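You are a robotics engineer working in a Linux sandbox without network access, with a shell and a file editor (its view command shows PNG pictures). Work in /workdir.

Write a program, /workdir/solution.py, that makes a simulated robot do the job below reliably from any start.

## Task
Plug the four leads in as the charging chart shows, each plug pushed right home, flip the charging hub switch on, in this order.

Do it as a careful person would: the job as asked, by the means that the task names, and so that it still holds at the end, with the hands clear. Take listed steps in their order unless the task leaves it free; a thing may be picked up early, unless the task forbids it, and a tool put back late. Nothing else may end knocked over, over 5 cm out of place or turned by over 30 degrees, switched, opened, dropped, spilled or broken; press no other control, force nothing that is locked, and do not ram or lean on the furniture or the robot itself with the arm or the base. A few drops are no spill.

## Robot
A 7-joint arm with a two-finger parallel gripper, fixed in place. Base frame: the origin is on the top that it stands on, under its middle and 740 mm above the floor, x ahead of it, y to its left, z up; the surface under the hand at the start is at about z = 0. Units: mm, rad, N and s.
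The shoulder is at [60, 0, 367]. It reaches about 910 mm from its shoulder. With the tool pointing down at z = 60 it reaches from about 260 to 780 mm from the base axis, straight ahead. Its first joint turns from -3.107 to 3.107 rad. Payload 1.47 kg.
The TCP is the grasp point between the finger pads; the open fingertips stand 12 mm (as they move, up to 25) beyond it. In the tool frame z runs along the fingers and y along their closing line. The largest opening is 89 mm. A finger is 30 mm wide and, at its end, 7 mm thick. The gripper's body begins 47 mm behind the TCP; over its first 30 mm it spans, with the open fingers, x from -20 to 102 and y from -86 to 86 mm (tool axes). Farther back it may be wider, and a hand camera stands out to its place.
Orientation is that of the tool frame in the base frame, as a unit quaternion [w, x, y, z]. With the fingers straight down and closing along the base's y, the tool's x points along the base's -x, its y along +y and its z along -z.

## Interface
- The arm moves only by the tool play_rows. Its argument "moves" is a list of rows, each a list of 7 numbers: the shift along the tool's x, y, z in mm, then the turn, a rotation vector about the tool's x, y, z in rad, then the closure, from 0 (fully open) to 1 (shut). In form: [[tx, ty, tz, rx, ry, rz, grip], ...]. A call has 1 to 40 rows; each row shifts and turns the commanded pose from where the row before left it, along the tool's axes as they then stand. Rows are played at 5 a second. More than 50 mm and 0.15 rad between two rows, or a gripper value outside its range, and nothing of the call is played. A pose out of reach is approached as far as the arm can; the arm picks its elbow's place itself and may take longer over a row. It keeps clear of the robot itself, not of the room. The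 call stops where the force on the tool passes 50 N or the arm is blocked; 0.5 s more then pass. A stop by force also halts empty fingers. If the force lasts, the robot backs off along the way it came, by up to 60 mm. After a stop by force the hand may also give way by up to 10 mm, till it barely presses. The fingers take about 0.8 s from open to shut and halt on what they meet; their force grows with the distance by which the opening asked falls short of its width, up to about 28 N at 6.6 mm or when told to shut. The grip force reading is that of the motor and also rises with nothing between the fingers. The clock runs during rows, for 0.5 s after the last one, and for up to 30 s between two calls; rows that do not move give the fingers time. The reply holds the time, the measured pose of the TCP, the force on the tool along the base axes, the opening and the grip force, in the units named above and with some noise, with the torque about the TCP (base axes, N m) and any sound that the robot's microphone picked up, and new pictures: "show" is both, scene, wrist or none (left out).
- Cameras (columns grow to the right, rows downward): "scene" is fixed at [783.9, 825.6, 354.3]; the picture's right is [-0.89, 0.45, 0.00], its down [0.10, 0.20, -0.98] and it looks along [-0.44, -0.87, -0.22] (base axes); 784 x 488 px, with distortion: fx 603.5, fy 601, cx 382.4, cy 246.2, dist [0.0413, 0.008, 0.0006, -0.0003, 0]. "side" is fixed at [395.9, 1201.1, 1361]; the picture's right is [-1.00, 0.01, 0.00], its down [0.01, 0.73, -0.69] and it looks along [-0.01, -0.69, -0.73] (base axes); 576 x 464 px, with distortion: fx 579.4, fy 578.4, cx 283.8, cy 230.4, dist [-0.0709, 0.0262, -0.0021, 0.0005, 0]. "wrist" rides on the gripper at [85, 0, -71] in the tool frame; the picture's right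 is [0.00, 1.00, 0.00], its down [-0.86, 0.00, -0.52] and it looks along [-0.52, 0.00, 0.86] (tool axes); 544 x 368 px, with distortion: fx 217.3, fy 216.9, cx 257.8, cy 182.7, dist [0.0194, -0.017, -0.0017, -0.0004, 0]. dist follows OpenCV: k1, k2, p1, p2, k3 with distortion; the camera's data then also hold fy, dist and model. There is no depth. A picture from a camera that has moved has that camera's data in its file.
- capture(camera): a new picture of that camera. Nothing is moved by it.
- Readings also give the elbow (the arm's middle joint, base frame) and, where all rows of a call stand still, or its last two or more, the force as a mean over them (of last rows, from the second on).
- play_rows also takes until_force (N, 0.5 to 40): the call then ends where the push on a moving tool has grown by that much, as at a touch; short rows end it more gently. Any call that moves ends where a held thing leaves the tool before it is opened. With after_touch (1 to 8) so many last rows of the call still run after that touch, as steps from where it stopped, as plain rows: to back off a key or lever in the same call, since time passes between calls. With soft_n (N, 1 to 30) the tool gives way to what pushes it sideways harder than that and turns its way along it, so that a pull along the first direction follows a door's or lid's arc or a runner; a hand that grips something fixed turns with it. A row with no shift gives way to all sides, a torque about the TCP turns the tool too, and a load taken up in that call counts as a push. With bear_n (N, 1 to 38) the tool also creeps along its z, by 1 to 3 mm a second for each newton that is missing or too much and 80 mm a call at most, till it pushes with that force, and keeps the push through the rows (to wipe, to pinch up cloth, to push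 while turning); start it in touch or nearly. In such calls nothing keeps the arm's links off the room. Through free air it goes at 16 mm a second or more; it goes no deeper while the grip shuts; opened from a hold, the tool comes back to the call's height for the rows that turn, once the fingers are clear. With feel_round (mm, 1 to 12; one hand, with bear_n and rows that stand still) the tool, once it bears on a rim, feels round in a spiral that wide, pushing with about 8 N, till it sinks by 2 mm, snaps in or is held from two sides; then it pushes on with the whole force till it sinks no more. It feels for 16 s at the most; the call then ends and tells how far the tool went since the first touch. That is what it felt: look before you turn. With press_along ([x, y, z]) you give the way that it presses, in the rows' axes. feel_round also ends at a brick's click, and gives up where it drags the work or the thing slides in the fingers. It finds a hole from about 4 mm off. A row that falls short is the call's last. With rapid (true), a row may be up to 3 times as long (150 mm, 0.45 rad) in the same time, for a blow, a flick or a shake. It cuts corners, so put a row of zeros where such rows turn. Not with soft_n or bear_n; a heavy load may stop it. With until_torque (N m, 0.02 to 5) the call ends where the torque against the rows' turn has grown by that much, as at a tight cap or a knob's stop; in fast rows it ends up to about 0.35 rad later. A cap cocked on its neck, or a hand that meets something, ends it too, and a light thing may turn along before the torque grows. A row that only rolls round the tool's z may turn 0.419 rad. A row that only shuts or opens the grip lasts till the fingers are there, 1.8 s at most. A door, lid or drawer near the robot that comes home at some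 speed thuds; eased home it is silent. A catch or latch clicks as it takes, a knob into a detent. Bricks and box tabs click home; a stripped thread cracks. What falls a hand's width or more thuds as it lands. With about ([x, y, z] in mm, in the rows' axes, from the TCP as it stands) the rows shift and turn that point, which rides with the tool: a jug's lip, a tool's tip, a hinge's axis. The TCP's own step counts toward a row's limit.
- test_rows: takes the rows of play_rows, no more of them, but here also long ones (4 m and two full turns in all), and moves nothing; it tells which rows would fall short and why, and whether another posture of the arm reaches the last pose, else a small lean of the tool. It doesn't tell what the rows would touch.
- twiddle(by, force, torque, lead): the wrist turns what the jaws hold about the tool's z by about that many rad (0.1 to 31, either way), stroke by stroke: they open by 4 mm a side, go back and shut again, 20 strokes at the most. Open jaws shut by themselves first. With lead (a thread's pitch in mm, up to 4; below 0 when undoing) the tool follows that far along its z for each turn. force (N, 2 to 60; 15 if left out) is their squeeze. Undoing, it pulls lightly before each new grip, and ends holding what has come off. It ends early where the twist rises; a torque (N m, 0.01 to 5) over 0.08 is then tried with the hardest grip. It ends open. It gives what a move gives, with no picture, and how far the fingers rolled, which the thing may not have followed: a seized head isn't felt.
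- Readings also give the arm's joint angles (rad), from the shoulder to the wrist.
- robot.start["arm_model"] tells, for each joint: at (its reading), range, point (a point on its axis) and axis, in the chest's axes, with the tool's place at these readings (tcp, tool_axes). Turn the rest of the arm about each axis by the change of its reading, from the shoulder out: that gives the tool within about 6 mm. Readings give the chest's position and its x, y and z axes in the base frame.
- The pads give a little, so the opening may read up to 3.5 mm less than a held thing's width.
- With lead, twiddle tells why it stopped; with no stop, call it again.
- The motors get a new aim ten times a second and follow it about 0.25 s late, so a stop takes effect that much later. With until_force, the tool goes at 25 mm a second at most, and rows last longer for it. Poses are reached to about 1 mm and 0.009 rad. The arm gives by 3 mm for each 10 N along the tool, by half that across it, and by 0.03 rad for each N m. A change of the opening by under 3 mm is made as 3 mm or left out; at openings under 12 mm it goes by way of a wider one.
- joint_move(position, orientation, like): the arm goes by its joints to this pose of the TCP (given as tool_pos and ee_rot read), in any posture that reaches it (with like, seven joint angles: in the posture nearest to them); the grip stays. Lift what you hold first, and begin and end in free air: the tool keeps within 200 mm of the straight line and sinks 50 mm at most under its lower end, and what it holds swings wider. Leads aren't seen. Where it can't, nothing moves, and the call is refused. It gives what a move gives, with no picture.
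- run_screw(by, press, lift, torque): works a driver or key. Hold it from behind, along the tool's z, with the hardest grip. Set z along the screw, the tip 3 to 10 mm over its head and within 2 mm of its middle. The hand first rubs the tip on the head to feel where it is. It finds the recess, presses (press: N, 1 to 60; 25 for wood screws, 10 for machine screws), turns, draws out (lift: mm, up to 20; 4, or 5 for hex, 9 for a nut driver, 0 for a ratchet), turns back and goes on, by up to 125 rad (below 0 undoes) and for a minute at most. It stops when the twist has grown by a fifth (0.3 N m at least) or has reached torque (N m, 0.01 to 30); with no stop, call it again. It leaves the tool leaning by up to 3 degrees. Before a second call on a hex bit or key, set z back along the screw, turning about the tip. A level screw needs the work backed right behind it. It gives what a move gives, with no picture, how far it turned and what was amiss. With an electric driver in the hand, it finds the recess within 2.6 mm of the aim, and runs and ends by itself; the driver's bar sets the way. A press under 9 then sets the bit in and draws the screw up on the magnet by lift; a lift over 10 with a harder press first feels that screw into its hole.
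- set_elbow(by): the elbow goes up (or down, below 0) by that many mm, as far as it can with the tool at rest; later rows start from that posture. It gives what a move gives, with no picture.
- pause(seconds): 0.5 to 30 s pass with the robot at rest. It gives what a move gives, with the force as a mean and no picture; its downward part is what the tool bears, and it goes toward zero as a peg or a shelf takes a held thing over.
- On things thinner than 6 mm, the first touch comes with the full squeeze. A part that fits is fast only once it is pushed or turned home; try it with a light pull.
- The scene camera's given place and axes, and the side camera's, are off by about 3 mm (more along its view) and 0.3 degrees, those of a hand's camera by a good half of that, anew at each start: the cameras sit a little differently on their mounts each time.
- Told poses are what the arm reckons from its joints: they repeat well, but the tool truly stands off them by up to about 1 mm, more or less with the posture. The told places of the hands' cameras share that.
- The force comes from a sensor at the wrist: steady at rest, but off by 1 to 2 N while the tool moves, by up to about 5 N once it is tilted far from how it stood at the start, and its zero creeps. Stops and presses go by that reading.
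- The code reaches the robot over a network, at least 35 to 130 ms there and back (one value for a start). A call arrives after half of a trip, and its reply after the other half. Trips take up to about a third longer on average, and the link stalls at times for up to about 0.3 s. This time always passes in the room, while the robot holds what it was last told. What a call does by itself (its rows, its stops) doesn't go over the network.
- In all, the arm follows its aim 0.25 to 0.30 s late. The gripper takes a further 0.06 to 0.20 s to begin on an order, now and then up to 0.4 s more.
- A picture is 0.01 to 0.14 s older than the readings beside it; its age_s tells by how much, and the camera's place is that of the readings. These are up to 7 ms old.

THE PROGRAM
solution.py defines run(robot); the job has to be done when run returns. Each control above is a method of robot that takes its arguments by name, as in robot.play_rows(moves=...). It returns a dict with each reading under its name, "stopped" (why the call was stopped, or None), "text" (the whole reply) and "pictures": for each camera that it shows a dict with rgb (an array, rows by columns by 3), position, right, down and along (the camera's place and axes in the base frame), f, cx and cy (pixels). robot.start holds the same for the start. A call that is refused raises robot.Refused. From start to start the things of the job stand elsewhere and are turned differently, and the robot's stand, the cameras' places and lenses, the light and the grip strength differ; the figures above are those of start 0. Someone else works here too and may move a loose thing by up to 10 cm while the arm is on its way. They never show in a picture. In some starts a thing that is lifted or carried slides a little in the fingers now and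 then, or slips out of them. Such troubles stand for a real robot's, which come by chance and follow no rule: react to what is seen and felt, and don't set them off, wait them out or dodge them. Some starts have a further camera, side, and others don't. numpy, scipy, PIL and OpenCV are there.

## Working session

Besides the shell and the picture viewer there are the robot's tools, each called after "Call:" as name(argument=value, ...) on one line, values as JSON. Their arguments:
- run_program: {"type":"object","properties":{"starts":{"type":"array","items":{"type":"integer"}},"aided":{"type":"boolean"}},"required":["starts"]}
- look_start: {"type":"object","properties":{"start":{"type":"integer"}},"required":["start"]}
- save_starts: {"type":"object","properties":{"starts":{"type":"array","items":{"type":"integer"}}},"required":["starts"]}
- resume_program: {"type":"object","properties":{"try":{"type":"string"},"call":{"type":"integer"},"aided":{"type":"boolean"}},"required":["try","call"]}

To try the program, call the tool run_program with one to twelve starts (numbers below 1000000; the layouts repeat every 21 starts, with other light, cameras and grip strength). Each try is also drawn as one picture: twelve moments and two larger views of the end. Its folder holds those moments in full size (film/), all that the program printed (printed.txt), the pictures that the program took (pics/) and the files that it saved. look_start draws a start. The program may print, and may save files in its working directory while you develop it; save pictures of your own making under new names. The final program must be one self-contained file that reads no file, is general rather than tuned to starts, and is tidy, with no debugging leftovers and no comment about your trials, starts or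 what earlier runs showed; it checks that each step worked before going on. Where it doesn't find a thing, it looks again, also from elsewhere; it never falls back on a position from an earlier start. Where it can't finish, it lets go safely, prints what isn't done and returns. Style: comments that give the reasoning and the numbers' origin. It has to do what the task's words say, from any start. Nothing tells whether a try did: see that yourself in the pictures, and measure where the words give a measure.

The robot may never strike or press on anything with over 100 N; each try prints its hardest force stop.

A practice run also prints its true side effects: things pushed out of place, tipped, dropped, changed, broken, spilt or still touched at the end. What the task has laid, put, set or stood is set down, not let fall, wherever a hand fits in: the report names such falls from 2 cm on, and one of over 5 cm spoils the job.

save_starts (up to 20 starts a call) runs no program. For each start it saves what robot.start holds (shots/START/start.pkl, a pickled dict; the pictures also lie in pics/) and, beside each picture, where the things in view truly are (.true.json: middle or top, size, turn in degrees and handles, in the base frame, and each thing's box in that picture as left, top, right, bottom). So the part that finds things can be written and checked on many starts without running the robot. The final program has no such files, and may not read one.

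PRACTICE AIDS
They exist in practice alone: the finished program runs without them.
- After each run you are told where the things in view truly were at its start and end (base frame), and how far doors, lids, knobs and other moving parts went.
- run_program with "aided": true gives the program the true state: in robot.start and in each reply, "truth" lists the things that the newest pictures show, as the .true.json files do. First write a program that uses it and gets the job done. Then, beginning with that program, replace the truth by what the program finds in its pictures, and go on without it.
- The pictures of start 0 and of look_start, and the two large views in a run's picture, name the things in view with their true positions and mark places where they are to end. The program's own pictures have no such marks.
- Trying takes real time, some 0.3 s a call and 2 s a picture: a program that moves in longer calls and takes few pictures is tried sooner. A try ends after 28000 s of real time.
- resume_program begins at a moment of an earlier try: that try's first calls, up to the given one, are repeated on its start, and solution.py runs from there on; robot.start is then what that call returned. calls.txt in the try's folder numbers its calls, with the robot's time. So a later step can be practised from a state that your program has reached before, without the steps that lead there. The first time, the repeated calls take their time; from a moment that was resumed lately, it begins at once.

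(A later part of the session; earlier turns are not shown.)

```bash
cd /workdir && wc -l src/*.py && cat build.sh && cat src/a_head.py src/b_arm.py
```

```text
  118 src/a_head.py
  197 src/b_arm.py
  211 src/c_plugs.py
   71 src/d_room.py
  225 src/e_sight.py
   78 src/f_hand.py
  293 src/g_job.py
  565 src/h_work.py
   14 src/i_run.py
 1772 total
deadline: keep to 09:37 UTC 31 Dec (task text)
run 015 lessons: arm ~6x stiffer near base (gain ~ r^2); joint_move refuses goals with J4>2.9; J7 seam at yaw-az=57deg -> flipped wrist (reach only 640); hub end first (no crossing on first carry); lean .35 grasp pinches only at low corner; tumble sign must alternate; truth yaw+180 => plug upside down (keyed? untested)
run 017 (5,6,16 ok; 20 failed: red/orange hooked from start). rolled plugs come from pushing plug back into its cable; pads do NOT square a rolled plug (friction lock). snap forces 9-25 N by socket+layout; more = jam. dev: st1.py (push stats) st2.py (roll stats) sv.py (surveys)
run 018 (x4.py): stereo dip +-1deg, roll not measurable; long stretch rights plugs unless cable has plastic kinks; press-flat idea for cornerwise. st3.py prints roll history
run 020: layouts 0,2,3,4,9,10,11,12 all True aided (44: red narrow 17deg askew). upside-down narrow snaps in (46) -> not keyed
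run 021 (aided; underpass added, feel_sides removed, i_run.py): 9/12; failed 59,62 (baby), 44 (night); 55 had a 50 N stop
#!/bin/sh
# dev build: sh build.sh dev_job.py ; final: sh build.sh
cd /workdir
if [ -n "$1" ]; then cat src/*.py dev_rec.py "$@" > solution.py; else cat src/*.py > solution.py; fi
python3 -m py_compile solution.py
"""Plug four leads into a charging hub and its docks as the chart shows, then switch the hub on.

The hand camera finds the hub, the docks, the chart and the plugs. Each plug is taken from above
by its sides, measured in the fingers, lined up with its socket and pushed till it snaps home.
A plug that lies badly is first laid out in the open. Units are mm, rad and N.
"""
import collections
import itertools

import cv2
import numpy as np
from scipy import ndimage
from scipy.optimize import least_squares
from scipy.spatial.transform import Rotation

UP = np.array([0.0, 0.0, 1.0])


class Trouble(Exception):
    """A step did not work out; the caller looks again or tries another way."""


# ---------------------------------------------------------------- geometry

def unit(v):
    return v / np.linalg.norm(v)


def heading(yaw):
    return np.array([np.cos(yaw), np.sin(yaw), 0.0])


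def wrap(angle):
    return (angle + np.pi) % (2 * np.pi) - np.pi


def turn(rotvec):
    return cv2.Rodrigues(np.asarray(rotvec, float))[0]


def turn_between(a, b):
    """The rotation vector, in a's axes, that takes the frame a to the frame b."""
    return Rotation.from_matrix(a.T @ b).as_rotvec()


def yaw_of(v):
    return np.arctan2(v[1], v[0])


def frame(yaw, roll=0.0, dip=0.0):
    """Axes of a thing whose x points along yaw, dips below the level, and is what it is rolled about."""
    return turn([0, 0, yaw]) @ turn([0, dip, 0]) @ turn([roll, 0, 0])


def tool_frame(yaw, lean=0.0, roll=0.0):
    """Fingers down and the camera looking along yaw; lean puts the fingertips ahead of the wrist."""
    return frame(yaw, roll) @ turn([0, -lean, 0]) @ np.diag([-1.0, 1.0, -1.0])


def box_points(x, y, z, spacing=14.0):
    """Points spread over the faces of the box that spans the three ranges."""
    axes = [np.linspace(a, b, int(np.ceil(abs(b - a) / spacing)) + 1) for a, b in (x, y, z)]
    grid = np.stack(np.meshgrid(*axes, indexing="ij"), -1)
    shell = np.ones(grid.shape[:3], bool)
    shell[1:-1, 1:-1, 1:-1] = False
    return grid[shell]


def box_distance(points, low, high):
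    """Distance of points from an axis-aligned box, below zero inside it."""
    d = np.maximum(low - points, points - high)
    return np.linalg.norm(np.maximum(d, 0), axis=-1) + np.minimum(d.max(-1), 0)


class View:
    """A picture with its camera's model; shift corrects the camera's told place."""

    def __init__(self, picture, shift=0.0):
        self.rgb = np.asarray(picture["rgb"], np.float32)
        self.place = np.asarray(picture["position"], float) + shift
        u, _, v = np.linalg.svd(np.array([picture[k] for k in ("right", "down", "along")], float))
        self.axes = u @ v
        self.focal = np.array([picture["f"], picture.get("fy", picture["f"])])
        self.centre = np.array([picture["cx"], picture["cy"]]) - 0.5       # counted from the first pixel's middle
        self.dist = np.asarray(picture.get("dist", np.zeros(5)), float)
        self.free = np.ones(self.rgb.shape[:2], np.float32)     # 0 where the hand hides the room
        self.leads = np.zeros_like(self.free)                   # 1 where a lead shows; see paint

    def pixel(self, points):
        q = (np.asarray(points, float) - self.place) @ self.axes.T
        depth = np.maximum(q[..., 2], 1.0)
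        x, y = q[..., 0] / depth, q[..., 1] / depth
        k1, k2, p1, p2, k3 = self.dist
        r = np.minimum(x * x + y * y, 2.6)      # the lens model folds back beyond the picture's corners
        g = 1 + r * (k1 + r * (k2 + r * k3))
        bent = np.stack([x * g + 2 * p1 * x * y + p2 * (r + 2 * x * x),
                         y * g + p1 * (r + 2 * y * y) + 2 * p2 * x * y], -1)
        return bent * self.focal + self.centre

    def ray(self, pixels):
        pixels = np.asarray(pixels, float)
        matrix = np.array([[self.focal[0], 0, self.centre[0]], [0, self.focal[1], self.centre[1]], [0, 0, 1]])
        flat = cv2.undistortPoints(pixels.reshape(-1, 1, 2), matrix, self.dist).reshape(pixels.shape)
        rays = np.concatenate([flat, np.ones(flat.shape[:-1] + (1,))], -1) @ self.axes
        return rays / np.linalg.norm(rays, axis=-1, keepdims=True)

    def on_plane(self, pixels, point, normal):
        rays = self.ray(pixels)
        return self.place + rays * ((point - self.place) @ normal / (rays @ normal))[..., None]

    def sample(self, image, points):
        """The image's values where a grid of points shows; zero outside the picture."""
        at = np.clip(self.pixel(points), -9, 9999).astype(np.float32)
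        return cv2.remap(image, at[..., 0], at[..., 1], cv2.INTER_LINEAR)


def plane_grid(origin, across, along, columns, rows):
    return origin + columns[None, :, None] * across + rows[:, None, None] * along


# ---------------------------------------------------------------- the arm

FULL_OPENING = 89.0
FINGER_HALF = 15.0                          # a finger is 30 wide
CAMERA_AT = np.array([85.0, 0.0, -70.0])    # the hand camera's place in the tool frame
SWIVELS = (0.7, 0.4, 1.05)           # elbow swung this far to the right: clear of the shoulder's and wrist's dead points
FOLD = 2.85         # the robot swings its joints only into postures whose elbow is folded less than this
NEUTRAL = np.array([-1.3, 0.6, 1.4, 2.45, -1.0, 0.8, -1.5])     # such a posture, ahead of the base


def finger_reach(gap):
    """How far the fingertips stand beyond the TCP; felt on the table at five openings."""
    return np.interp(gap, [0, 27, 44, 70, 89], [25.6, 25.6, 24.3, 19.5, 13.0])


def hand_boxes(gap):
    """The hand as boxes in the tool frame, measured in side pictures; the fingertips come first."""
    tip, inner = finger_reach(gap), gap / 2
    knuckle = 62 + 24 * gap / FULL_OPENING
    boxes = []
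    for x, y, z in (((-15, 15), (inner, inner + 7), (tip - 14, tip)),
                    ((-16, 16), (inner, inner + 14), (tip - 45, tip - 14)),
                    ((-13, 13), (inner, (inner + knuckle) / 2 + 8), (tip - 58, tip - 42)),
                    ((-13, 13), (min(inner, 20), knuckle), (-65, tip - 58))):
        boxes += [(x, y, z), (x, (-y[1], -y[0]), z)]
    return boxes + [((-28, 28), (-52, 52), (-85, -44)), ((-39, 39), (-56, 56), (-150, -85)),
                    ((-59, -39), (-22, 22), (-117, -80)),       # a box on the body's front
                    ((72, 108), (-16, 16), (-96, -61)),         # the camera
                    ((39, 75), (-7, 7), (-125, -85)),           # its strut
                    ((-42, 42), (-42, 42), (-260, -150))]       # the wrist


class Kinematics:
    """The arm's joints as robot.start describes them."""

    def __init__(self, start):
        model, chest = start["arm_model"], np.array(start["chest position"])
        self.zero, self.limits = np.array(model["at"]), np.array(model["range"])
        self.points = np.array(model["point"]) + chest
        self.axes = np.array([unit(np.array(a)) for a in model["axis"]])
        self.tcp, self.tool = np.array(model["tcp"]) + chest, np.array(model["tool_axes"]).T

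    def forward(self, joints):
        """The tool's place and axes, and a point on each joint's axis."""
        rot, shift, points = np.eye(3), np.zeros(3), []
        for point, axis, angle in zip(self.points, self.axes, joints - self.zero):
            points.append(rot @ point + shift)
            step = turn(axis * angle)
            shift = shift + rot @ (point - step @ point)
            rot = rot @ step
        return rot @ self.tcp + shift, rot @ self.tool, np.array(points)

    @staticmethod
    def swivel(points):
        """How far the elbow is swung to the right about the line from shoulder to wrist."""
        line = unit(points[5] - points[1])
        up = unit(UP - line * line[2])
        elbow = points[3] - points[1]
        return np.arctan2(elbow @ np.cross(line, up), elbow @ up)

    def solve(self, place, axes, swivel, joints=NEUTRAL):
        """Joint angles for a pose, followed out from a known posture; None if it is too far."""
        def miss(joints, goal, goal_axes):
            p, r, points = self.forward(joints)
            return np.r_[p - goal, 200 * turn_between(goal_axes, r), 60 * (self.swivel(points) - swivel)]

        first, first_axes, _ = self.forward(joints)
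        spin = turn_between(first_axes, axes)
        for share in (0.33, 0.67, 1.0):
            goal = (first + share * (place - first), first_axes @ turn(share * spin))
            fit = least_squares(miss, joints, args=goal, max_nfev=15)
            joints = fit.x
        return joints if np.abs(fit.fun[:6]).max() < 1 else None

    def posture(self, place, axes, may_flip=True):
        """Joint angles for a pose with room to spare at every joint; None if there are none.

        Where the last joint's range ends, a wrist that is flipped over takes it to the range's middle,
        at the cost of 150 in reach. Failing that, the hand is turned the long way round."""
        spare = np.array([0.07] * 6 + [0.13])
        for swivel in SWIVELS:
            joints = self.solve(place, axes, swivel)
            if joints is None:
                continue
            options = [joints, np.r_[joints[:6], wrap(joints[6])]]
            if may_flip and -4.0 < joints[6] < -2.8:
                options.insert(0, self.solve(place, axes, swivel, joints * [1, 1, 1, 1, 1, -1, 1] + [0, 0, 0, 0, np.pi, 0, np.pi]))
            for joints in options:
                if joints is not None and np.all((joints > self.limits[:, 0] + spare) & (joints < self.limits[:, 1] - spare)):
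                    return joints
        return None

    def nudged(self, joints, place):
        """The posture nearest to the given one that has the TCP at about this place."""
        low, high = self.limits[:, 0] + 0.1, self.limits[:, 1] - 0.1
        high[3] = FOLD
        return least_squares(lambda trial: np.r_[self.forward(trial)[0] - place, 80 * (trial - joints)],
                             np.clip(joints, low, high), bounds=(low, high), max_nfev=12).x


class Arm:
    """Moves in the base frame, keeping track of the commanded pose that the rows add to."""

    def __init__(self, robot):
        self.robot = robot
        self.kinematics = Kinematics(robot.start)
        self.camera_shift = np.zeros(3)     # true less told place of the hand camera, tool frame
        self.opening = FULL_OPENING
        self.sounds = ""
        self.note(robot.start)
        self.aim, self.aim_axes = self.place, self.axes

    def note(self, reply):
        w, x, y, z = reply["ee_rot"]
        self.place = np.array(reply["tool_pos"], float)
        self.axes = Rotation.from_quat([x, y, z, w]).as_matrix()
        self.force = np.array(reply["force"], float)
        self.gap = reply["finger_gap"]
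        self.joints = np.array(reply["joint angles"], float)
        self.stopped = reply["stopped"]
        self.sounds += " ".join(line for line in reply["text"].splitlines() if line.startswith("heard"))

    def is_at(self, place, axes):
        return np.linalg.norm(self.place - place) < 8 and np.linalg.norm(turn_between(self.axes, axes)) < 0.04

    def heard(self, sound):
        return sound in self.sounds

    def rows(self, poses, step=40.0, spin=0.13, start=None):
        place, axes = start or (self.aim, self.aim_axes)
        closure = float(np.clip(1 - self.opening / FULL_OPENING, 0, 1))
        rows = []
        for goal, goal_axes in poses:
            shift, rotvec = goal - place, turn_between(axes, goal_axes)
            count = int(max(1, np.ceil(np.linalg.norm(shift) / step), np.ceil(np.linalg.norm(rotvec) / spin)))
            for k in range(count):
                now = axes @ turn(rotvec * k / count)
                rows.append([*map(float, now.T @ shift / count), *map(float, rotvec / count), closure])
            place, axes = goal, goal_axes
        return rows

    def play(self, rows, **options):
        """Plays rows; False if the robot stopped early or fell short."""
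        for first in range(0, len(rows), 40):
            part = rows[first:first + 40]
            self.note(self.robot.play_rows(moves=part, **options))
            for row in part:
                self.aim = self.aim + self.aim_axes @ row[:3]
                self.aim_axes = self.aim_axes @ turn(row[3:6])
            off, twist = self.place - self.aim, turn_between(self.aim_axes, self.axes)
            load = np.linalg.norm(self.force)
            # The arm gives by up to 0.7 mm for each newton; more than that is a row that fell short.
            short = np.linalg.norm(off) > 4 + 0.8 * load or np.linalg.norm(twist) > 0.04 + 0.003 * load
            if self.stopped or short:
                self.aim, self.aim_axes = self.place, self.axes
                return False
            if load < 2.5:      # in free air the readings scatter round the robot's aim: follow them slowly
                self.aim, self.aim_axes = self.aim + 0.3 * off, self.aim_axes @ turn(0.3 * twist)
        return True

    def move(self, poses, step=40.0, spin=0.13, **options):
        return self.play(self.rows(poses, step, spin), **options)

    def shift(self, by, step=40.0, **options):
        return self.move([(self.aim + by, self.aim_axes)], step, **options)

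    def reaches(self, poses):
        """Whether the robot says that it can follow these poses from where it stands."""
        try:
            reply = self.robot.test_rows(moves=self.rows(poses, 400.0, 1.0))
        except self.robot.Refused:
            return False
        self.why = reply["text"]
        return "every row is in reach" in reply["text"]

    def grip(self, opening):
        self.opening = opening
        self.play(self.rows([(self.aim, self.aim_axes)] * 3))

    def take_posture(self, place, axes, joints):
        x, y, z, w = map(float, Rotation.from_matrix(axes).as_quat())
        self.note(self.robot.joint_move(position=[*map(float, place)], orientation=[w, x, y, z],
                                        like=[*map(float, joints)]))
        self.aim, self.aim_axes = self.place, self.axes

    def look(self):
        """A picture from the hand camera, with what the hand hides marked."""
        picture = self.robot.capture(camera="wrist")["pictures"]["wrist"]
        view = View(picture, self.axes @ self.camera_shift)
        for box in hand_boxes(self.gap)[:9]:
            corners = np.array(list(itertools.product(*box))) @ self.axes.T + self.place
            outline = cv2.convexHull(np.clip(view.pixel(corners), -3000, 3000).round().astype(np.int32))
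            cv2.fillConvexPoly(view.free, outline, 0.0)
        view.tool = (self.place, self.axes)
        return view
```

```bash
cd /workdir && cat src/c_plugs.py
```

```text
# ---------------------------------------------------------------- plugs and leads in pictures

BODY = 30.0             # a plug's body is this long; 10 of strain relief follow, then the cable
BEVEL = 1.7             # the body's edges are rounded off by about this
CABLE = 4.0             # the cable's thickness


class Shape:
    """A kind of plug. Its frame lies in the body's front face, x along the tip, y across the flat."""

    def __init__(self, name, width, height, tip, tip_width, tip_height):
        self.name, self.width, self.height, self.tip = name, width, height, tip
        self.round = width == height
        body = [self.ring(x, width - 2 * less, height - 2 * less, self.round)
                for x, less in ((0, BEVEL), (-BEVEL, 0), (BEVEL - BODY, 0), (-BODY, BEVEL))]
        relief = [self.ring(-BODY, 7, 7, True), self.ring(-BODY - 10, 4.5, 4.5, True)]
        metal = [self.ring(x, tip_width, tip_height, self.round) for x in (0, tip)]
        self.parts = [np.concatenate(part) for part in (body, relief, metal)]

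    @staticmethod
    def ring(x, width, height, rounded):
        if rounded:
            return np.array([[x, width / 2 * np.cos(a), height / 2 * np.sin(a)] for a in np.arange(12) * np.pi / 6])
        return np.array([[x, y * (width / 2 - less), z * (height / 2 - BEVEL + less)]
                         for y in (-1, 1) for z in (-1, 1) for less in (0, BEVEL)])

    def rest(self, roll=0.0, dip=0.0):
        """The height of the body's middle when the plug lies on the table, so tilted."""
        return -((np.concatenate(self.parts) + [BODY / 2, 0, 0]) @ frame(0, roll, dip)[2]).min()


# Sizes as measured in close pictures.
WIDE = Shape("wide", 17.0, 10.0, 9.0, 12.0, 4.5)
NARROW = Shape("narrow", 14.0, 9.0, 6.0, 8.5, 3.0)
ROUND = Shape("round", 11.0, 11.0, 10.0, 5.5, 5.5)


def chroma(rgb, white):
    """Colour as a complex number: its angle is the hue, which shade and blur leave alone."""
    r = rgb / white
    return (r[..., 0] - (r[..., 1] + r[..., 2]) / 2 + 0.866j * (r[..., 1] - r[..., 2])) / (r.mean(-1) + 0.1)


def paint(view, white, colours):
    """Gives the view one layer for each lead colour: how far each pixel is covered by it."""
    tint = chroma(cv2.GaussianBlur(view.rgb, (0, 0), 0.5), white)
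    apart = np.array([np.abs(np.angle(tint / colour)) for colour in colours])
    nearest = apart.argmin(0)
    # Highlights keep about half of a lead's saturation; the table shows less than a tenth.
    view.layers = [(np.clip((np.abs(tint) / abs(colour) - 0.2) / 0.35, 0, 1)
                    * (nearest == k) * (apart[k] < 0.45) * view.free).astype(np.float32)
                   for k, colour in enumerate(colours)]
    view.leads = np.max(view.layers, 0)


def inside(outline, pixels):
    """How many pixels deep each pixel lies inside the convex hull of the outline's points."""
    hull = outline[cv2.convexHull(outline.astype(np.float32), returnPoints=False)[:, 0]]
    edges = np.roll(hull, -1, 0) - hull
    normals = np.c_[-edges[:, 1], edges[:, 0]] / (np.linalg.norm(edges, axis=1)[:, None] + 1e-9)
    return (pixels @ normals.T - (hull * normals).sum(1)).min(1)


class Plug:
    """A plug's pose, how badly its outline matched the pictures (0 is perfect) and how much of it showed its colour."""

    def __init__(self, colour, shape, middle, yaw, roll=0.0, dip=0.0):
        self.colour, self.shape, self.middle = colour, shape, np.asarray(middle, float)
        self.yaw, self.roll, self.dip, self.axes = yaw, roll, dip, frame(yaw, roll, dip)
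        self.place = self.middle + BODY / 2 * self.axes[:, 0]
        self.width = np.ptp(shape.parts[0] @ frame(0, roll)[1])     # as it lies
        self.misfit, self.shown = np.inf, 0.0

    def at(self, x):
        return self.place + x * self.axes[:, 0]

    def moved(self, by):
        return Plug(self.colour, self.shape, self.middle + by, self.yaw, self.roll, self.dip)

    def resting(self, table, dip):
        """The plug at the same spot with that dip, just touching the table."""
        middle = np.r_[self.middle[:2], table + self.shape.rest(self.roll, dip)]
        return Plug(self.colour, self.shape, middle, self.yaw, self.roll, dip)

    def depth(self, view, pixels, part):
        return inside(view.pixel(self.shape.parts[part] @ self.axes.T + self.place), pixels)

    def beside(self, view, points):
        """Which points of a grid show clear of the plug."""
        pixels = view.pixel(points).reshape(-1, 2)
        return np.maximum(self.depth(view, pixels, 0), self.depth(view, pixels, 1)).reshape(points.shape[:2]) < -1.5

    def cover(self, view, pixels, blur):
        """How far the plug's coloured parts would cover these pixels."""
        depth = np.maximum(self.depth(view, pixels, 0), self.depth(view, pixels, 1))
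        if (view.place - self.place) @ self.axes[:, 0] > 0:     # seen from ahead, the metal tip hides some
            depth = np.minimum(depth, -self.depth(view, pixels, 2))
        return 0.5 + 0.5 * np.tanh((depth + 0.1) / blur)

    def window(self, view, margin):
        """The pixels round the plug, and what they show: its colour's cover and a weight."""
        scale = view.focal[0] / np.linalg.norm(self.middle - view.place)
        outline = view.pixel(np.concatenate(self.shape.parts[:2]) @ self.axes.T + self.place)
        low = np.maximum(outline.min(0) - margin * scale, 0).astype(int)
        high = np.minimum(outline.max(0) + margin * scale, np.array(view.free.shape[::-1]) - 1).astype(int)
        pixels = np.stack(np.meshgrid(np.arange(low[0], high[0] + 1), np.arange(low[1], high[1] + 1)), -1).reshape(-1, 2)
        cable = view.pixel(Shape.ring(0, 12, 12, True)[:, None] @ self.axes.T + [self.at(-BODY - 9), self.at(-BODY - 30)])
        pixels = pixels[(inside(outline, pixels) > -margin * scale) & (inside(cable.reshape(-1, 2), pixels) < 0)]
        column, row = pixels.T
        own = view.layers[self.colour][row, column]
        others = ndimage.grey_dilation(view.leads - view.layers[self.colour], 3)[row, column]
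        return pixels.astype(float), own, view.free[row, column] * (1 - others) / scale

    def fitted(self, views, free=(0, 1, 3)):
        """The pose that best explains the outline; of x, y, z, yaw, roll and dip only the free ones change."""
        free, first = list(free), np.r_[self.middle, self.yaw, self.roll, self.dip]
        scale = np.array([1, 1, 1, 0.05, 0.15, 0.05])[free]

        def posed(steps):
            v = first.copy()
            v[free] += steps * scale
            return Plug(self.colour, self.shape, v[:3], *v[3:])

        def misses(steps, windows, blur):
            plug = posed(steps)
            parts = [(plug.cover(view, pixels, blur) - own) * weight for view, (pixels, own, weight) in zip(views, windows)]
            return np.concatenate(parts + [0.02 * steps])       # a weak pull toward the first guess

        steps = np.zeros(len(free))
        for margin, blur in ((7, 1.8), (4, 0.8)):
            windows = [posed(steps).window(view, margin) for view in views]
            steps = least_squares(misses, steps, args=(windows, blur), max_nfev=12, ftol=1e-3).x
        plug = posed(steps)
        wrong = area = coloured = 0.0
        for view in views:
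            pixels, own, weight = plug.window(view, 3)
            cover = plug.cover(view, pixels, 0.8)
            wrong += ((cover - own) ** 2) @ weight ** 2
            area += cover @ weight ** 2
            coloured += (cover * own) @ weight ** 2
        whole = len(views) * BODY * plug.width
        plug.shown = coloured / whole
        plug.misfit = (wrong + 0.3 * max(0.0, 0.9 * whole - area)) / whole    # what is hidden counts a little
        plug.misfit += 0.05 * abs(np.sin(plug.roll))                          # plugs seldom lie on edge
        return plug


def spot_plugs(view, colour, shape, table, usable, count=3):
    """Rough poses of plugs of one colour and shape that lie on the table, by a template on its plane."""
    cell = 1.5
    steps = np.arange(-400, 400, cell)
    centre = view.on_plane(view.centre, table * UP, UP)
    grid = plane_grid(np.r_[(centre[:2] + view.place[:2]) / 2, table + shape.height / 2], heading(0), heading(np.pi / 2), steps, steps)
    own = view.sample(view.layers[colour], grid) * usable(grid)
    rows, columns = np.nonzero(ndimage.uniform_filter(own, 6) > 0.55)
    if not len(rows):
        return []
    crop = np.s_[max(rows.min() - 25, 0):rows.max() + 25, max(columns.min() - 25, 0):columns.max() + 25]
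    own, grid = own[crop], grid[crop]
    x, y = np.meshgrid(*[np.arange(-22, 23) * cell] * 2)
    yaws = np.arange(36) * np.pi / 18
    scores = []
    for yaw in yaws:
        along, across = x * np.cos(yaw) + y * np.sin(yaw), np.abs(y * np.cos(yaw) - x * np.sin(yaw))
        body = (np.abs(along) < BODY / 2) & (across < shape.width / 2)
        tail = (along <= -BODY / 2) & (along > -BODY / 2 - 14) & (across < 3)
        rim = (np.abs(along) < BODY / 2 + 7) & (across < shape.width / 2 + 5) & ~body & ~tail
        scores.append(cv2.filter2D(own, -1, ((1.0 * body + 1.0 * tail - 0.8 * rim) / (body | tail).sum()).astype(np.float32)))
    best, turned = np.max(scores, 0), np.argmax(scores, 0)
    peaks = np.argwhere((best == ndimage.maximum_filter(best, 13)) & (best > 0.35))
    peaks = sorted(map(tuple, peaks), key=lambda peak: -best[peak])[:count]
    return [Plug(colour, shape, np.r_[grid[peak][:2], table + shape.rest(roll)], yaws[turned[peak]], roll)
            for peak in peaks for roll in ((0.0,) if shape.round else (0.0, np.pi / 2))]


# A point of a cable, its way toward the plug, the run of cable from the plug's middle, and a picture that shows it.
Spot = collections.namedtuple("Spot", "point yaw run view")


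def follow_cable(views, plug, table, length):
    """Spots on the cable behind a plug."""
    point, yaw, passed = np.r_[plug.at(-BODY - 8)[:2], table + CABLE / 2], plug.yaw, []
    bends = np.linspace(-0.6, 0.6, 17)
    for run in range(int(BODY / 2) + 18, length, 10):
        view = next((view for view in views if view.sample(view.free, point[None, None] - 14 * heading(yaw)) > 0.9), views[-1])
        ahead = np.array([point - np.outer((6, 10, 14), heading(yaw + bend)) for bend in bends])
        cover = view.sample(view.layers[plug.colour], ahead).mean(1)
        if cover.max() > 0.5:
            best = np.argmax(ndimage.uniform_filter1d(cover, 3) - 0.2 * np.abs(bends))
            yaw += bends[best]
            passed.append(Spot(ahead[best, 1], yaw, run, view))
        elif view.sample(view.leads, ahead)[len(bends) // 2].max() < 0.5:   # lost, not just crossed by another
            break
        point = point - 10 * heading(yaw)
    return passed


def patch_at(view, colour, point, half):
    """One lead's cover in a square of the table, in half millimetres."""
    steps = np.arange(-half, half + 0.1, 0.5)
    return view.sample(view.layers[colour], plane_grid(point, heading(0), heading(np.pi / 2), steps, steps))


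def runs_under(view, point, colour, other):
    """Whether, about this point, the other lead cuts this one in two and so lies on top of it."""
    pieces, count = ndimage.label(ndimage.binary_opening(patch_at(view, colour, point, 22) > 0.4))
    near = [ndimage.distance_transform_edt(pieces != k, 0.5) < 1.2 * CABLE
            for k in range(1, count + 1) if (pieces == k).sum() > 60]
    return ((patch_at(view, other, point, 22) > 0.6) & (np.sum(near, 0) > 1)).sum() > 12
```

```bash
cd /workdir && cat src/d_room.py src/e_sight.py src/f_hand.py
```

```text
# ---------------------------------------------------------------- the station and what stands round it

class Socket:
    """A port of the hub or a dock's socket; place is its middle in the face."""

    def __init__(self, name, shape, place):
        self.name, self.shape, self.place = name, shape, place
        self.label = self.seen_from = None      # a dock's name as a picture, and the camera's place for it
        self.colour = None      # the lead that the chart assigns to it
        self.filled = self.home = False         # a plug sticks in it; that plug is right home
        self.failures = self.pushes = 0         # vain attempts at its plug; pushes that it got from behind
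        self.tumbles = self.drawn = 0           # times that the plug was rolled over, and drawn from under a lead
        self.tried = []         # where its plug was taken to be laid out


class Station:
    """The row of hub and docks. Its axes: left as one faces the sockets, outward, up."""

    def __init__(self, origin, yaw):
        self.origin, self.yaw = origin, yaw     # the foot of the hub's face; the way that plugs go in
        self.inward, self.left = heading(yaw), heading(yaw + np.pi / 2)
        self.axes = np.array([self.left, -self.inward, UP])
        self.ports, self.docks = [], []

    @property
    def sockets(self):
        return self.ports + self.docks

    def at(self, left, out, up):
        return self.origin + np.array([left, out, up]) @ self.axes

    def local(self, points):
        return (points - self.origin) @ self.axes.T

    def obstacles(self):
        """Boxes in the station's axes, measured in pictures and rounded up."""
        boxes = [((-94, -66, 0), (94, 0, 51)), ((-76, -62, 0), (-44, -30, 63)),     # the hub; its switch
                 ((-500, -400, 0), (500, -110, 275))]                               # the chart
        docks = [self.local(dock.place)[0] for dock in self.docks]
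        for low, high in [(left - 43, left + 43) for left in docks] or [(-500, -150), (150, 500)]:
            boxes += [((low, -110, 0), (high, 0, 47)),                                          # a dock
                      ((low, -110, 0), (high, -16, 124)), ((low, -110, 0), (high, -30, 240))]   # its device
        for socket in self.sockets:
            if socket.filled:
                left, _, up = self.local(socket.place)
                boxes.append(((left - 9, 0, 0), (left + 9, BODY + 12, up + 6)))
        return np.array(boxes, float)

    def clearance(self, poses, gap, held=None):
        """The least room between the hand, at any of these poses, and what stands on the table."""
        hand = np.concatenate([box_points(*box) for box in hand_boxes(gap)] + ([] if held is None else [held]))
        points = np.concatenate([hand @ axes.T + place for place, axes in poses])
        plate = box_distance(points, np.array([-300, -140, 0]), np.array([140, 210, 105]))  # the robot's own foot
        column = np.hypot(points[:, 0], points[:, 1]) - 100
        local = self.local(points)
        local = local[local[:, 1] < 120]
        near = [box_distance(local, low, high).min(initial=np.inf) for low, high in self.obstacles()]
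        return min(plate.min(), column.min(), *near)


def along_path(start, poses, spacing=25.0):
    """The poses that rows pass through on their way."""
    passed, (place, axes) = [], start
    for goal, goal_axes in poses:
        spin = turn_between(axes, goal_axes)
        count = int(1 + (np.linalg.norm(goal - place) + 120 * np.linalg.norm(spin)) / spacing)
        passed += [(place + k / count * (goal - place), axes @ turn(k / count * spin)) for k in range(1, count + 1)]
        place, axes = goal, goal_axes
    return passed


# ---------------------------------------------------------------- the camera's place

def camera_shift(view, arm):
    """How far the hand camera sits off its told place (tool frame), from the open fingers' outline."""
    inner, tip = arm.gap / 2, finger_reach(arm.gap)
    edges = []      # points on the outline, each with the edge's direction
    for side in (-1, 1):
        edges += [([FINGER_HALF, side * (inner + y), tip], [0, 1, 0]) for y in (2.5, 3.5, 4.5)]
        edges += [([x, side * inner, tip], [1, 0, 0]) for x in np.linspace(-10, 10, 9)]
        edges += [([-FINGER_HALF, side * inner, tip - z], [0, 0, 1]) for z in np.linspace(5, 28, 9)]
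    points, ways = (np.array(part, float) for part in zip(*edges))

    def shown(points):
        return view.pixel(points @ arm.axes.T + arm.place)

    at = shown(points)
    along = shown(points + ways) - at
    normals = np.c_[along[:, 1], -along[:, 0]] / np.linalg.norm(along, axis=1)[:, None]
    pads = shown(np.sign(points) * [0, inner + 3, 0] - [0, 0, 2])
    normals *= np.sign(((at - pads) * normals).sum(1))[:, None]
    steps = np.arange(-9, 9.01, 0.25)
    grey = ndimage.gaussian_filter(view.rgb.mean(2), 0.6)
    profiles = ndimage.map_coordinates(grey, [at[:, k, None] + normals[:, k, None] * steps for k in (1, 0)])
    slopes = np.gradient(profiles, 0.25, axis=1)
    near = slopes[:, 4:-4].argmax(1)[:, None] + np.arange(9)
    weights = np.take_along_axis(slopes, near, 1)
    weights = np.clip(weights - 0.5 * weights.max(1, keepdims=True), 1e-6, None)
    found = at + normals * ((weights * steps[near]).sum(1) / weights.sum(1))[:, None]
    sharp = slopes.max(1) > 15
    fit = least_squares(lambda shift: ((shown(points - shift) - found) * normals).sum(1) * sharp, np.zeros(3),
                        loss="soft_l1", f_scale=0.2)
    shift = fit.x - [-0.3, 0.0, 1.5]     # what this measure reads for a camera in its told place
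    return shift if sharp.mean() > 0.6 and np.abs(shift).max() < 7 else np.zeros(3)


# ---------------------------------------------------------------- hub, docks and chart in pictures

HUB_HALF, HUB_DEPTH, HUB_TOP = 93.0, 64.0, 50.0
PORTS_AT = np.array([60.0, 20.0, -20.0, -60.0])     # ports 1 to 4, to the left of the face's middle
SOCKET_HEIGHT = 29.8                                # of ports and docks' sockets alike
SWITCH_AT = np.array([-60.0, -46.0, 59.0])          # the rocker's top, in the station's axes


def table_colour(view):
    """The table fills most of the picture's upper half whenever the hand looks down at it."""
    return np.median(view.rgb[:view.rgb.shape[0] // 2].reshape(-1, 3), 0)


def spot_hub(view):
    """The station's rough pose from the hub: a dark box with a red rocker near one end. None if not seen."""
    white = table_colour(view)
    tint = chroma(cv2.GaussianBlur(view.rgb, (0, 0), 0.7), white)
    red = (np.abs(np.angle(tint)) < 0.25) & (np.abs(tint) > 0.45) & (view.free > 0)
    dark = np.maximum(np.clip((0.55 - (view.rgb / white).max(2)) / 0.15, 0, 1), red)[::2, ::2]
    corners = np.array(list(itertools.product((-HUB_HALF, HUB_HALF), (-HUB_DEPTH, 0), (0, HUB_TOP))))
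    pixels = np.argwhere(view.free[::2, ::2] > 0)
    dark, pixels = dark[tuple(pixels.T)], 2.0 * pixels[:, ::-1]

    def depth(v, chosen):
        station = Station(np.r_[v[:2], 0], v[2])
        return inside(view.pixel(corners @ station.axes + station.origin), pixels[chosen])

    def contrast(v, chosen):
        deep = depth(v, chosen)
        within, around = dark[chosen][deep > 0], dark[chosen][(deep < 0) & (deep > -8)]
        return within.mean() - around.mean() if min(len(within), len(around)) > 60 else 0.0

    best, found = 0.5, None
    count, labels = cv2.connectedComponents(cv2.morphologyEx(red.astype(np.uint8), cv2.MORPH_OPEN, np.ones((4, 4))))
    for pixel in ndimage.center_of_mass(red, labels, range(1, count)):
        rocker = view.on_plane(pixel[::-1], SWITCH_AT[2] * UP, UP)
        near = np.linalg.norm(view.on_plane(pixels, 25 * UP, UP) - rocker, axis=1) < 240
        guesses = [np.r_[(rocker - SWITCH_AT @ Station(rocker, yaw).axes)[:2], yaw] for yaw in np.arange(48) * np.pi / 24]
        guess = max(guesses, key=lambda v: contrast(v, near))
        near = np.abs(depth(guess, np.s_[:])) < 14
        if contrast(guess, near) < 0.3:
            continue
        v = least_squares(lambda v: 0.5 + 0.5 * np.tanh(depth(v, near) / 2) - dark[near], guess, x_scale=[1, 1, 0.01]).x
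        if contrast(v, np.s_[:]) > best and np.linalg.norm(v[:2] - guess[:2]) < 20:
            best, found = contrast(v, np.s_[:]), Station(np.r_[v[:2], 0], v[2])
    return found


def face_picture(view, station, middle, half_width, half_height, cell=0.25):
    """A patch of the row's face as one who stands before it sees it: grey values, where they count, their places."""
    grid = plane_grid(middle, -station.left, -UP, np.arange(-half_width, half_width + cell / 2, cell),
                      np.arange(-half_height, half_height + cell / 2, cell))
    return view.sample(view.rgb.max(2), grid), view.sample(view.free * (view.leads < 0.7), grid), grid


def socket_response(grey, clear, shape, cell=0.25):
    """How much each place of a face picture looks like a socket: a dark hole, in a bright rim or wall."""
    x, y = np.abs(np.meshgrid(np.arange(-10, 10 + cell / 2, cell), np.arange(-7, 7 + cell / 2, cell)))
    if shape is WIDE:       # the rim of a port measures 14.2 by 6.8
        depth = np.minimum(6.7 - x, 3.0 - y)
        parts = np.abs(depth) < 0.55, (np.abs(depth) > 1.2) & (depth > -2.4)
    else:                   # a dock's slot measures 10 by 4, its round hole 6.5 across
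        depth = 3.25 - np.hypot(x, y) if shape.round else np.minimum(5 - x, 2 - y)
        parts = (depth < -0.2) & (depth > -2.2), depth > 0.2
    kernels = [(part / part.sum()).astype(np.float32) for part in parts]
    shares = [cv2.filter2D(clear, -1, kernel) for kernel in kernels]
    bright, dark = (cv2.filter2D(np.log(grey + 12) * clear, -1, kernel) / (share + 1e-6)
                    for kernel, share in zip(kernels, shares))
    return (bright - dark) * (np.minimum(*shares) > 0.6)


def spot_socket(view, station, socket, reach):
    """Where a socket shows within reach of its reckoned place, as a point of the face; None if it doesn't."""
    grey, clear, grid = face_picture(view, station, socket.place, reach + 10, reach + 7)
    response = socket_response(grey, clear, socket.shape)[28:-28, 40:-40]
    row, column = np.unravel_index(response.argmax(), response.shape)
    around = response[max(row - 1, 0):row + 2, max(column - 1, 0):column + 2]
    if around.size < 9 or around.min() < (0.06 if socket.shape is WIDE else 0.3):
        return None
    return grid[row + 28, column + 40]


def measure_hub(view, station):
    """The station's pose from the row of ports, whose spacing gives the distance. None if they don't show."""
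    best, rough = 0.0, None
    for out, swing in itertools.product(np.arange(-21, 22, 3), np.radians(np.arange(-6, 6.1, 2))):
        trial = Station(station.at(0, out, 0), station.yaw + swing)
        grey, clear, grid = face_picture(view, trial, trial.at(0, 0, SOCKET_HEIGHT), 95, 12, 0.5)
        response = np.minimum(socket_response(grey, clear, WIDE, 0.5), 0.3)[14:-14]
        together = sum(response[:, 80 * k + 20:80 * k + 121] for k in range(4))
        if together.max() > best:
            row, column = np.unravel_index(together.argmax(), together.shape)
            best, rough = together.max(), Station(grid[row + 14, column + 140] - SOCKET_HEIGHT * UP, trial.yaw)
    if rough is None:
        return None
    seen = [(left, spot_socket(view, rough, Socket("", WIDE, rough.at(left, 0, SOCKET_HEIGHT)), 2.5)) for left in PORTS_AT]
    seen = [(left, view.pixel(point)) for left, point in seen if point is not None]
    if len(seen) < 3:
        return None

    def misses(v):
        trial = Station(v[:3], v[3])
        shown = [view.pixel(trial.at(left, 0, SOCKET_HEIGHT)) - pixel for left, pixel in seen]
        return np.r_[np.ravel(shown), 0.3 * v[2]]      # the hub stands on the table, at about z = 0

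    fit = least_squares(misses, np.r_[rough.origin, rough.yaw], loss="soft_l1", f_scale=0.4, x_scale=[1, 1, 1, 0.01])
    return Station(fit.x[:3], fit.x[3]) if abs(fit.x[2]) < 5 and np.median(np.abs(fit.fun)) < 0.6 else None


def ink(grey):
    """How much darker than its paper each pixel of a line of text is."""
    paper = cv2.morphologyEx(grey, cv2.MORPH_CLOSE, np.ones((len(grey) // 2 | 1,) * 2))
    return 1 - grey / np.maximum(paper, 1)


def cut_out(text):
    spans = []
    for axis, share in ((1, 0.45), (0, 0.35)):
        profile = ndimage.gaussian_filter1d(text.mean(axis), 1.0)
        marked = np.nonzero(profile >= share * np.percentile(profile, 90))[0]
        spans.append(slice(marked[0], marked[-1] + 1))
    return text[tuple(spans)]


def likeness(name, label):
    """How well a name from the chart matches a dock's label, on which names are 66 to 78 wide."""
    def strokes(text):      # without what is the same all along a line, such as the dock's lower edge
        return cv2.GaussianBlur(text, (0, 0), 1.5) - cv2.blur(text, (41, 1))

    return max(cv2.matchTemplate(strokes(label), strokes(cv2.resize(name, (2 * width, 2 * height), interpolation=cv2.INTER_AREA)),
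                                 cv2.TM_CCOEFF_NORMED).max() for width in range(66, 79) for height in (7, 8, 10))


def spot_docks(view, station):
    """The docks' sockets in a picture of the row: dark holes in a white face, each with a name below."""
    middle = station.at(station.local(view.place)[0], 0, SOCKET_HEIGHT)
    grey, clear, grid = face_picture(view, station, middle, 170, 16, 0.5)
    responses = [socket_response(grey, clear, shape, 0.5) for shape in (NARROW, ROUND)]
    wall = cv2.medianBlur(np.clip(grey, 0, 255).astype(np.uint8), 41)
    best = np.max(responses, 0) * (wall > 0.45 * table_colour(view).mean())
    best *= (np.abs(station.local(grid)[..., 0]) > HUB_HALF + 30) & (np.abs(grid[..., 2] - middle[2]) < 7)
    docks = []
    for peak in map(tuple, np.argwhere((best == ndimage.maximum_filter(best, 81)) & (best > 0.55))):
        dock = Socket("dock", (NARROW, ROUND)[int(responses[1][peak] > responses[0][peak])], grid[peak])
        place = spot_socket(view, station, dock, 2)
        sides = view.sample(view.rgb.max(2), (grid[peak] + np.outer([-30, -20, -12, 12, 20, 30], station.left))[None])
        if place is not None and np.median(np.abs(sides / wall[peak] - 1)) < 0.25:
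            dock.place, dock.seen_from = place, view.place
            dock.label = ink(face_picture(view, station, place - 19 * UP, 42, 10, 0.5)[0])
            docks.append(dock)
    return docks


def read_chart(view, white):
    """The chart's rows from the top, each as (the bar's colour, the dock's name). None if it is not all seen."""
    tint = chroma(cv2.GaussianBlur(view.rgb, (0, 0), 0.6), white)
    vivid = ((np.abs(tint) > 0.27) & (view.free > 0) & ((view.rgb / white).max(2) > 0.3)).astype(np.uint8)
    lines = np.zeros_like(vivid)
    for rise in range(-6, 7):
        stroke = cv2.line(np.zeros((13, 51), np.uint8), (0, 6 - rise), (50, 6 + rise), 1)
        lines |= cv2.morphologyEx(vivid, cv2.MORPH_OPEN, stroke)
    count, labels = cv2.connectedComponents(lines)
    bars = []
    for label in range(1, count):
        rows, columns = np.nonzero(labels == label)
        length = np.ptp(columns)
        if length > 55 and len(rows) < length ** 2 / 8:
            ends = np.array([columns.max(), columns.min()], float)     # the hand camera shows the chart upside down
            colour = tint[rows, columns]
            bars.append((np.c_[ends, np.polyval(np.polyfit(columns, rows, 1), ends)],
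                         colour[np.abs(colour) >= np.percentile(np.abs(colour), 70)].mean()))
    bars.sort(key=lambda bar: -bar[0][:, 1].mean())
    sheet = np.array([[x, row] for row in range(4) for x in (0, 1)], np.float32)   # bars run from x = 0 to 1
    for group in itertools.combinations(bars[:12], 4):
        ends = np.concatenate([bar[0] for bar in group])
        to_picture = cv2.findHomography(sheet, ends)[0]
        hues = [abs(np.angle(a[1] / b[1])) for a, b in itertools.combinations(group, 2)]
        if to_picture is None or min(hues) < 0.25 or np.abs(cv2.perspectiveTransform(sheet[None], to_picture) - ends).max() > 4:
            continue
        rows = []
        for row, (_, colour) in enumerate(group):   # the name stands in a box at the bar's right end
            box = np.stack(np.meshgrid(np.linspace(1.03, 1.8, 240), row + np.linspace(-0.38, 0.16, 44)), -1)
            at = cv2.perspectiveTransform(box, to_picture).astype(np.float32)
            if cv2.remap(view.free, at, None, cv2.INTER_NEAREST).mean() > 0.97:
                rows.append((colour, cut_out(ink(cv2.remap(view.rgb.mean(2), at, None, cv2.INTER_CUBIC)))))
        if len(rows) == 4:
            return rows
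    return None


# ---------------------------------------------------------------- grasps

LEAN = 0.15         # keeps the hand's body off the devices that stand on the docks
LEAST_LEAN = 0.11   # still does so by 3, and leaves the camera more room beside the robot's foot
HOLD_AT = 21.0      # the fingers' middle behind the body's front, which leaves 6 between them and the face
CARRY = 55.0        # a carried plug rides this high: over the plugs that are in already
HOVER = 60.0        # from this height the camera sees the whole plug past the fingers


class Grasp:
    """The hand's pose for taking what lies at a point of the table by its sides."""

    def __init__(self, point, yaw, width, spare, table, lean=LEAN, roll=0.0):
        self.point, self.yaw, self.width, self.opening = point, yaw, width, width + 2 * spare
        self.table, self.axes = table, tool_frame(yaw, lean, roll)
        tips = np.r_[point[:2], table + FINGER_HALF * abs(np.sin(lean)) + (self.opening / 2 + 7) * abs(np.sin(roll))]
        self.place = tips - finger_reach(width) * self.axes[:, 2]

    def raised(self, height, back=0.0):
        return self.place + height * UP - back * heading(self.yaw), self.axes

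    def is_like(self, other):
        return np.linalg.norm(self.point - other.point) < 30 and abs(wrap(self.yaw - other.yaw)) < 1

    def patch(self, along, across):
        return plane_grid(np.r_[self.point[:2], self.table + CABLE / 2], heading(self.yaw),
                          heading(self.yaw + np.pi / 2), along, across)

    def litter(self, view, plug):
        """The area of lead (mm2) that the fingers would land on or pinch, other than the plug itself."""
        across = np.arange(self.width / 2 + 2, self.opening / 2 + 8.5)
        patch = self.patch(np.arange(-FINGER_HALF - 1, FINGER_HALF + 2), np.r_[-across, across])
        between = self.patch(np.arange(-FINGER_HALF, FINGER_HALF), np.arange(-self.width / 2, self.width / 2))
        others = view.leads - view.layers[plug.colour]
        return ((view.sample(view.leads, patch) * plug.beside(view, patch)).sum() + view.sample(others, between).sum()
                + 0.2 * (1 - view.sample(view.free, patch)).sum())


class Held:
    """A plug's pose in the tool frame."""

    def __init__(self, plug, place, axes):
        self.colour, self.shape = plug.colour, plug.shape
        self.place = axes.T @ (plug.place - place) * [1, 0, 1]      # the pads centre it and square it up
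        way = unit(axes.T @ plug.axes[:, 0] * [1, 0, 1])
        side = np.array([0.0, -np.sign(way[0]), 0.0])
        self.axes = np.c_[way, side, np.cross(way, side)]

    def tool_pose(self, place, axes):
        """Where the tool has to be for the plug to have this pose."""
        tool_axes = axes @ self.axes.T
        return place - tool_axes @ self.place, tool_axes

    def front(self, arm):
        return arm.place + arm.axes @ self.place

    def plug(self, arm):
        way = arm.axes @ self.axes[:, 0]
        return Plug(self.colour, self.shape, self.front(arm) - BODY / 2 * way, yaw_of(way))

    def slide(self, view):
        """By how many pixels the body's front and rear show up or down the picture from where they should."""
        place, axes = view.tool
        parts = [view.pixel((part @ self.axes.T + self.place) @ axes.T + place) for part in self.shape.parts[:2]]
        shown, shifts, moved = view.layers[self.colour] > 0.4, np.arange(-14, 15), []
        half = int(0.7 * self.shape.width)
        for end in (parts[0][:, 1].max(), parts[0][:, 1].min()):
            columns, rows = np.meshgrid(round(parts[0][:, 0].mean()) + np.arange(-half, half + 1), round(end) + np.arange(-7, 8))
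            pixels = np.c_[columns.ravel(), rows.ravel()]
            model = (np.max([inside(part, pixels) for part in parts], 0) > 0).reshape(rows.shape)
            wrong = [np.abs(shown[rows + k, columns].mean(1) - model.mean(1)).mean() + 0.004 * abs(k) for k in shifts]
            moved.append(shifts[np.argmin(wrong)] if min(wrong) < 0.3 else shifts[-1])
        return np.array(moved)

    def points(self):
        return np.concatenate(self.shape.parts) @ self.axes.T + self.place
```

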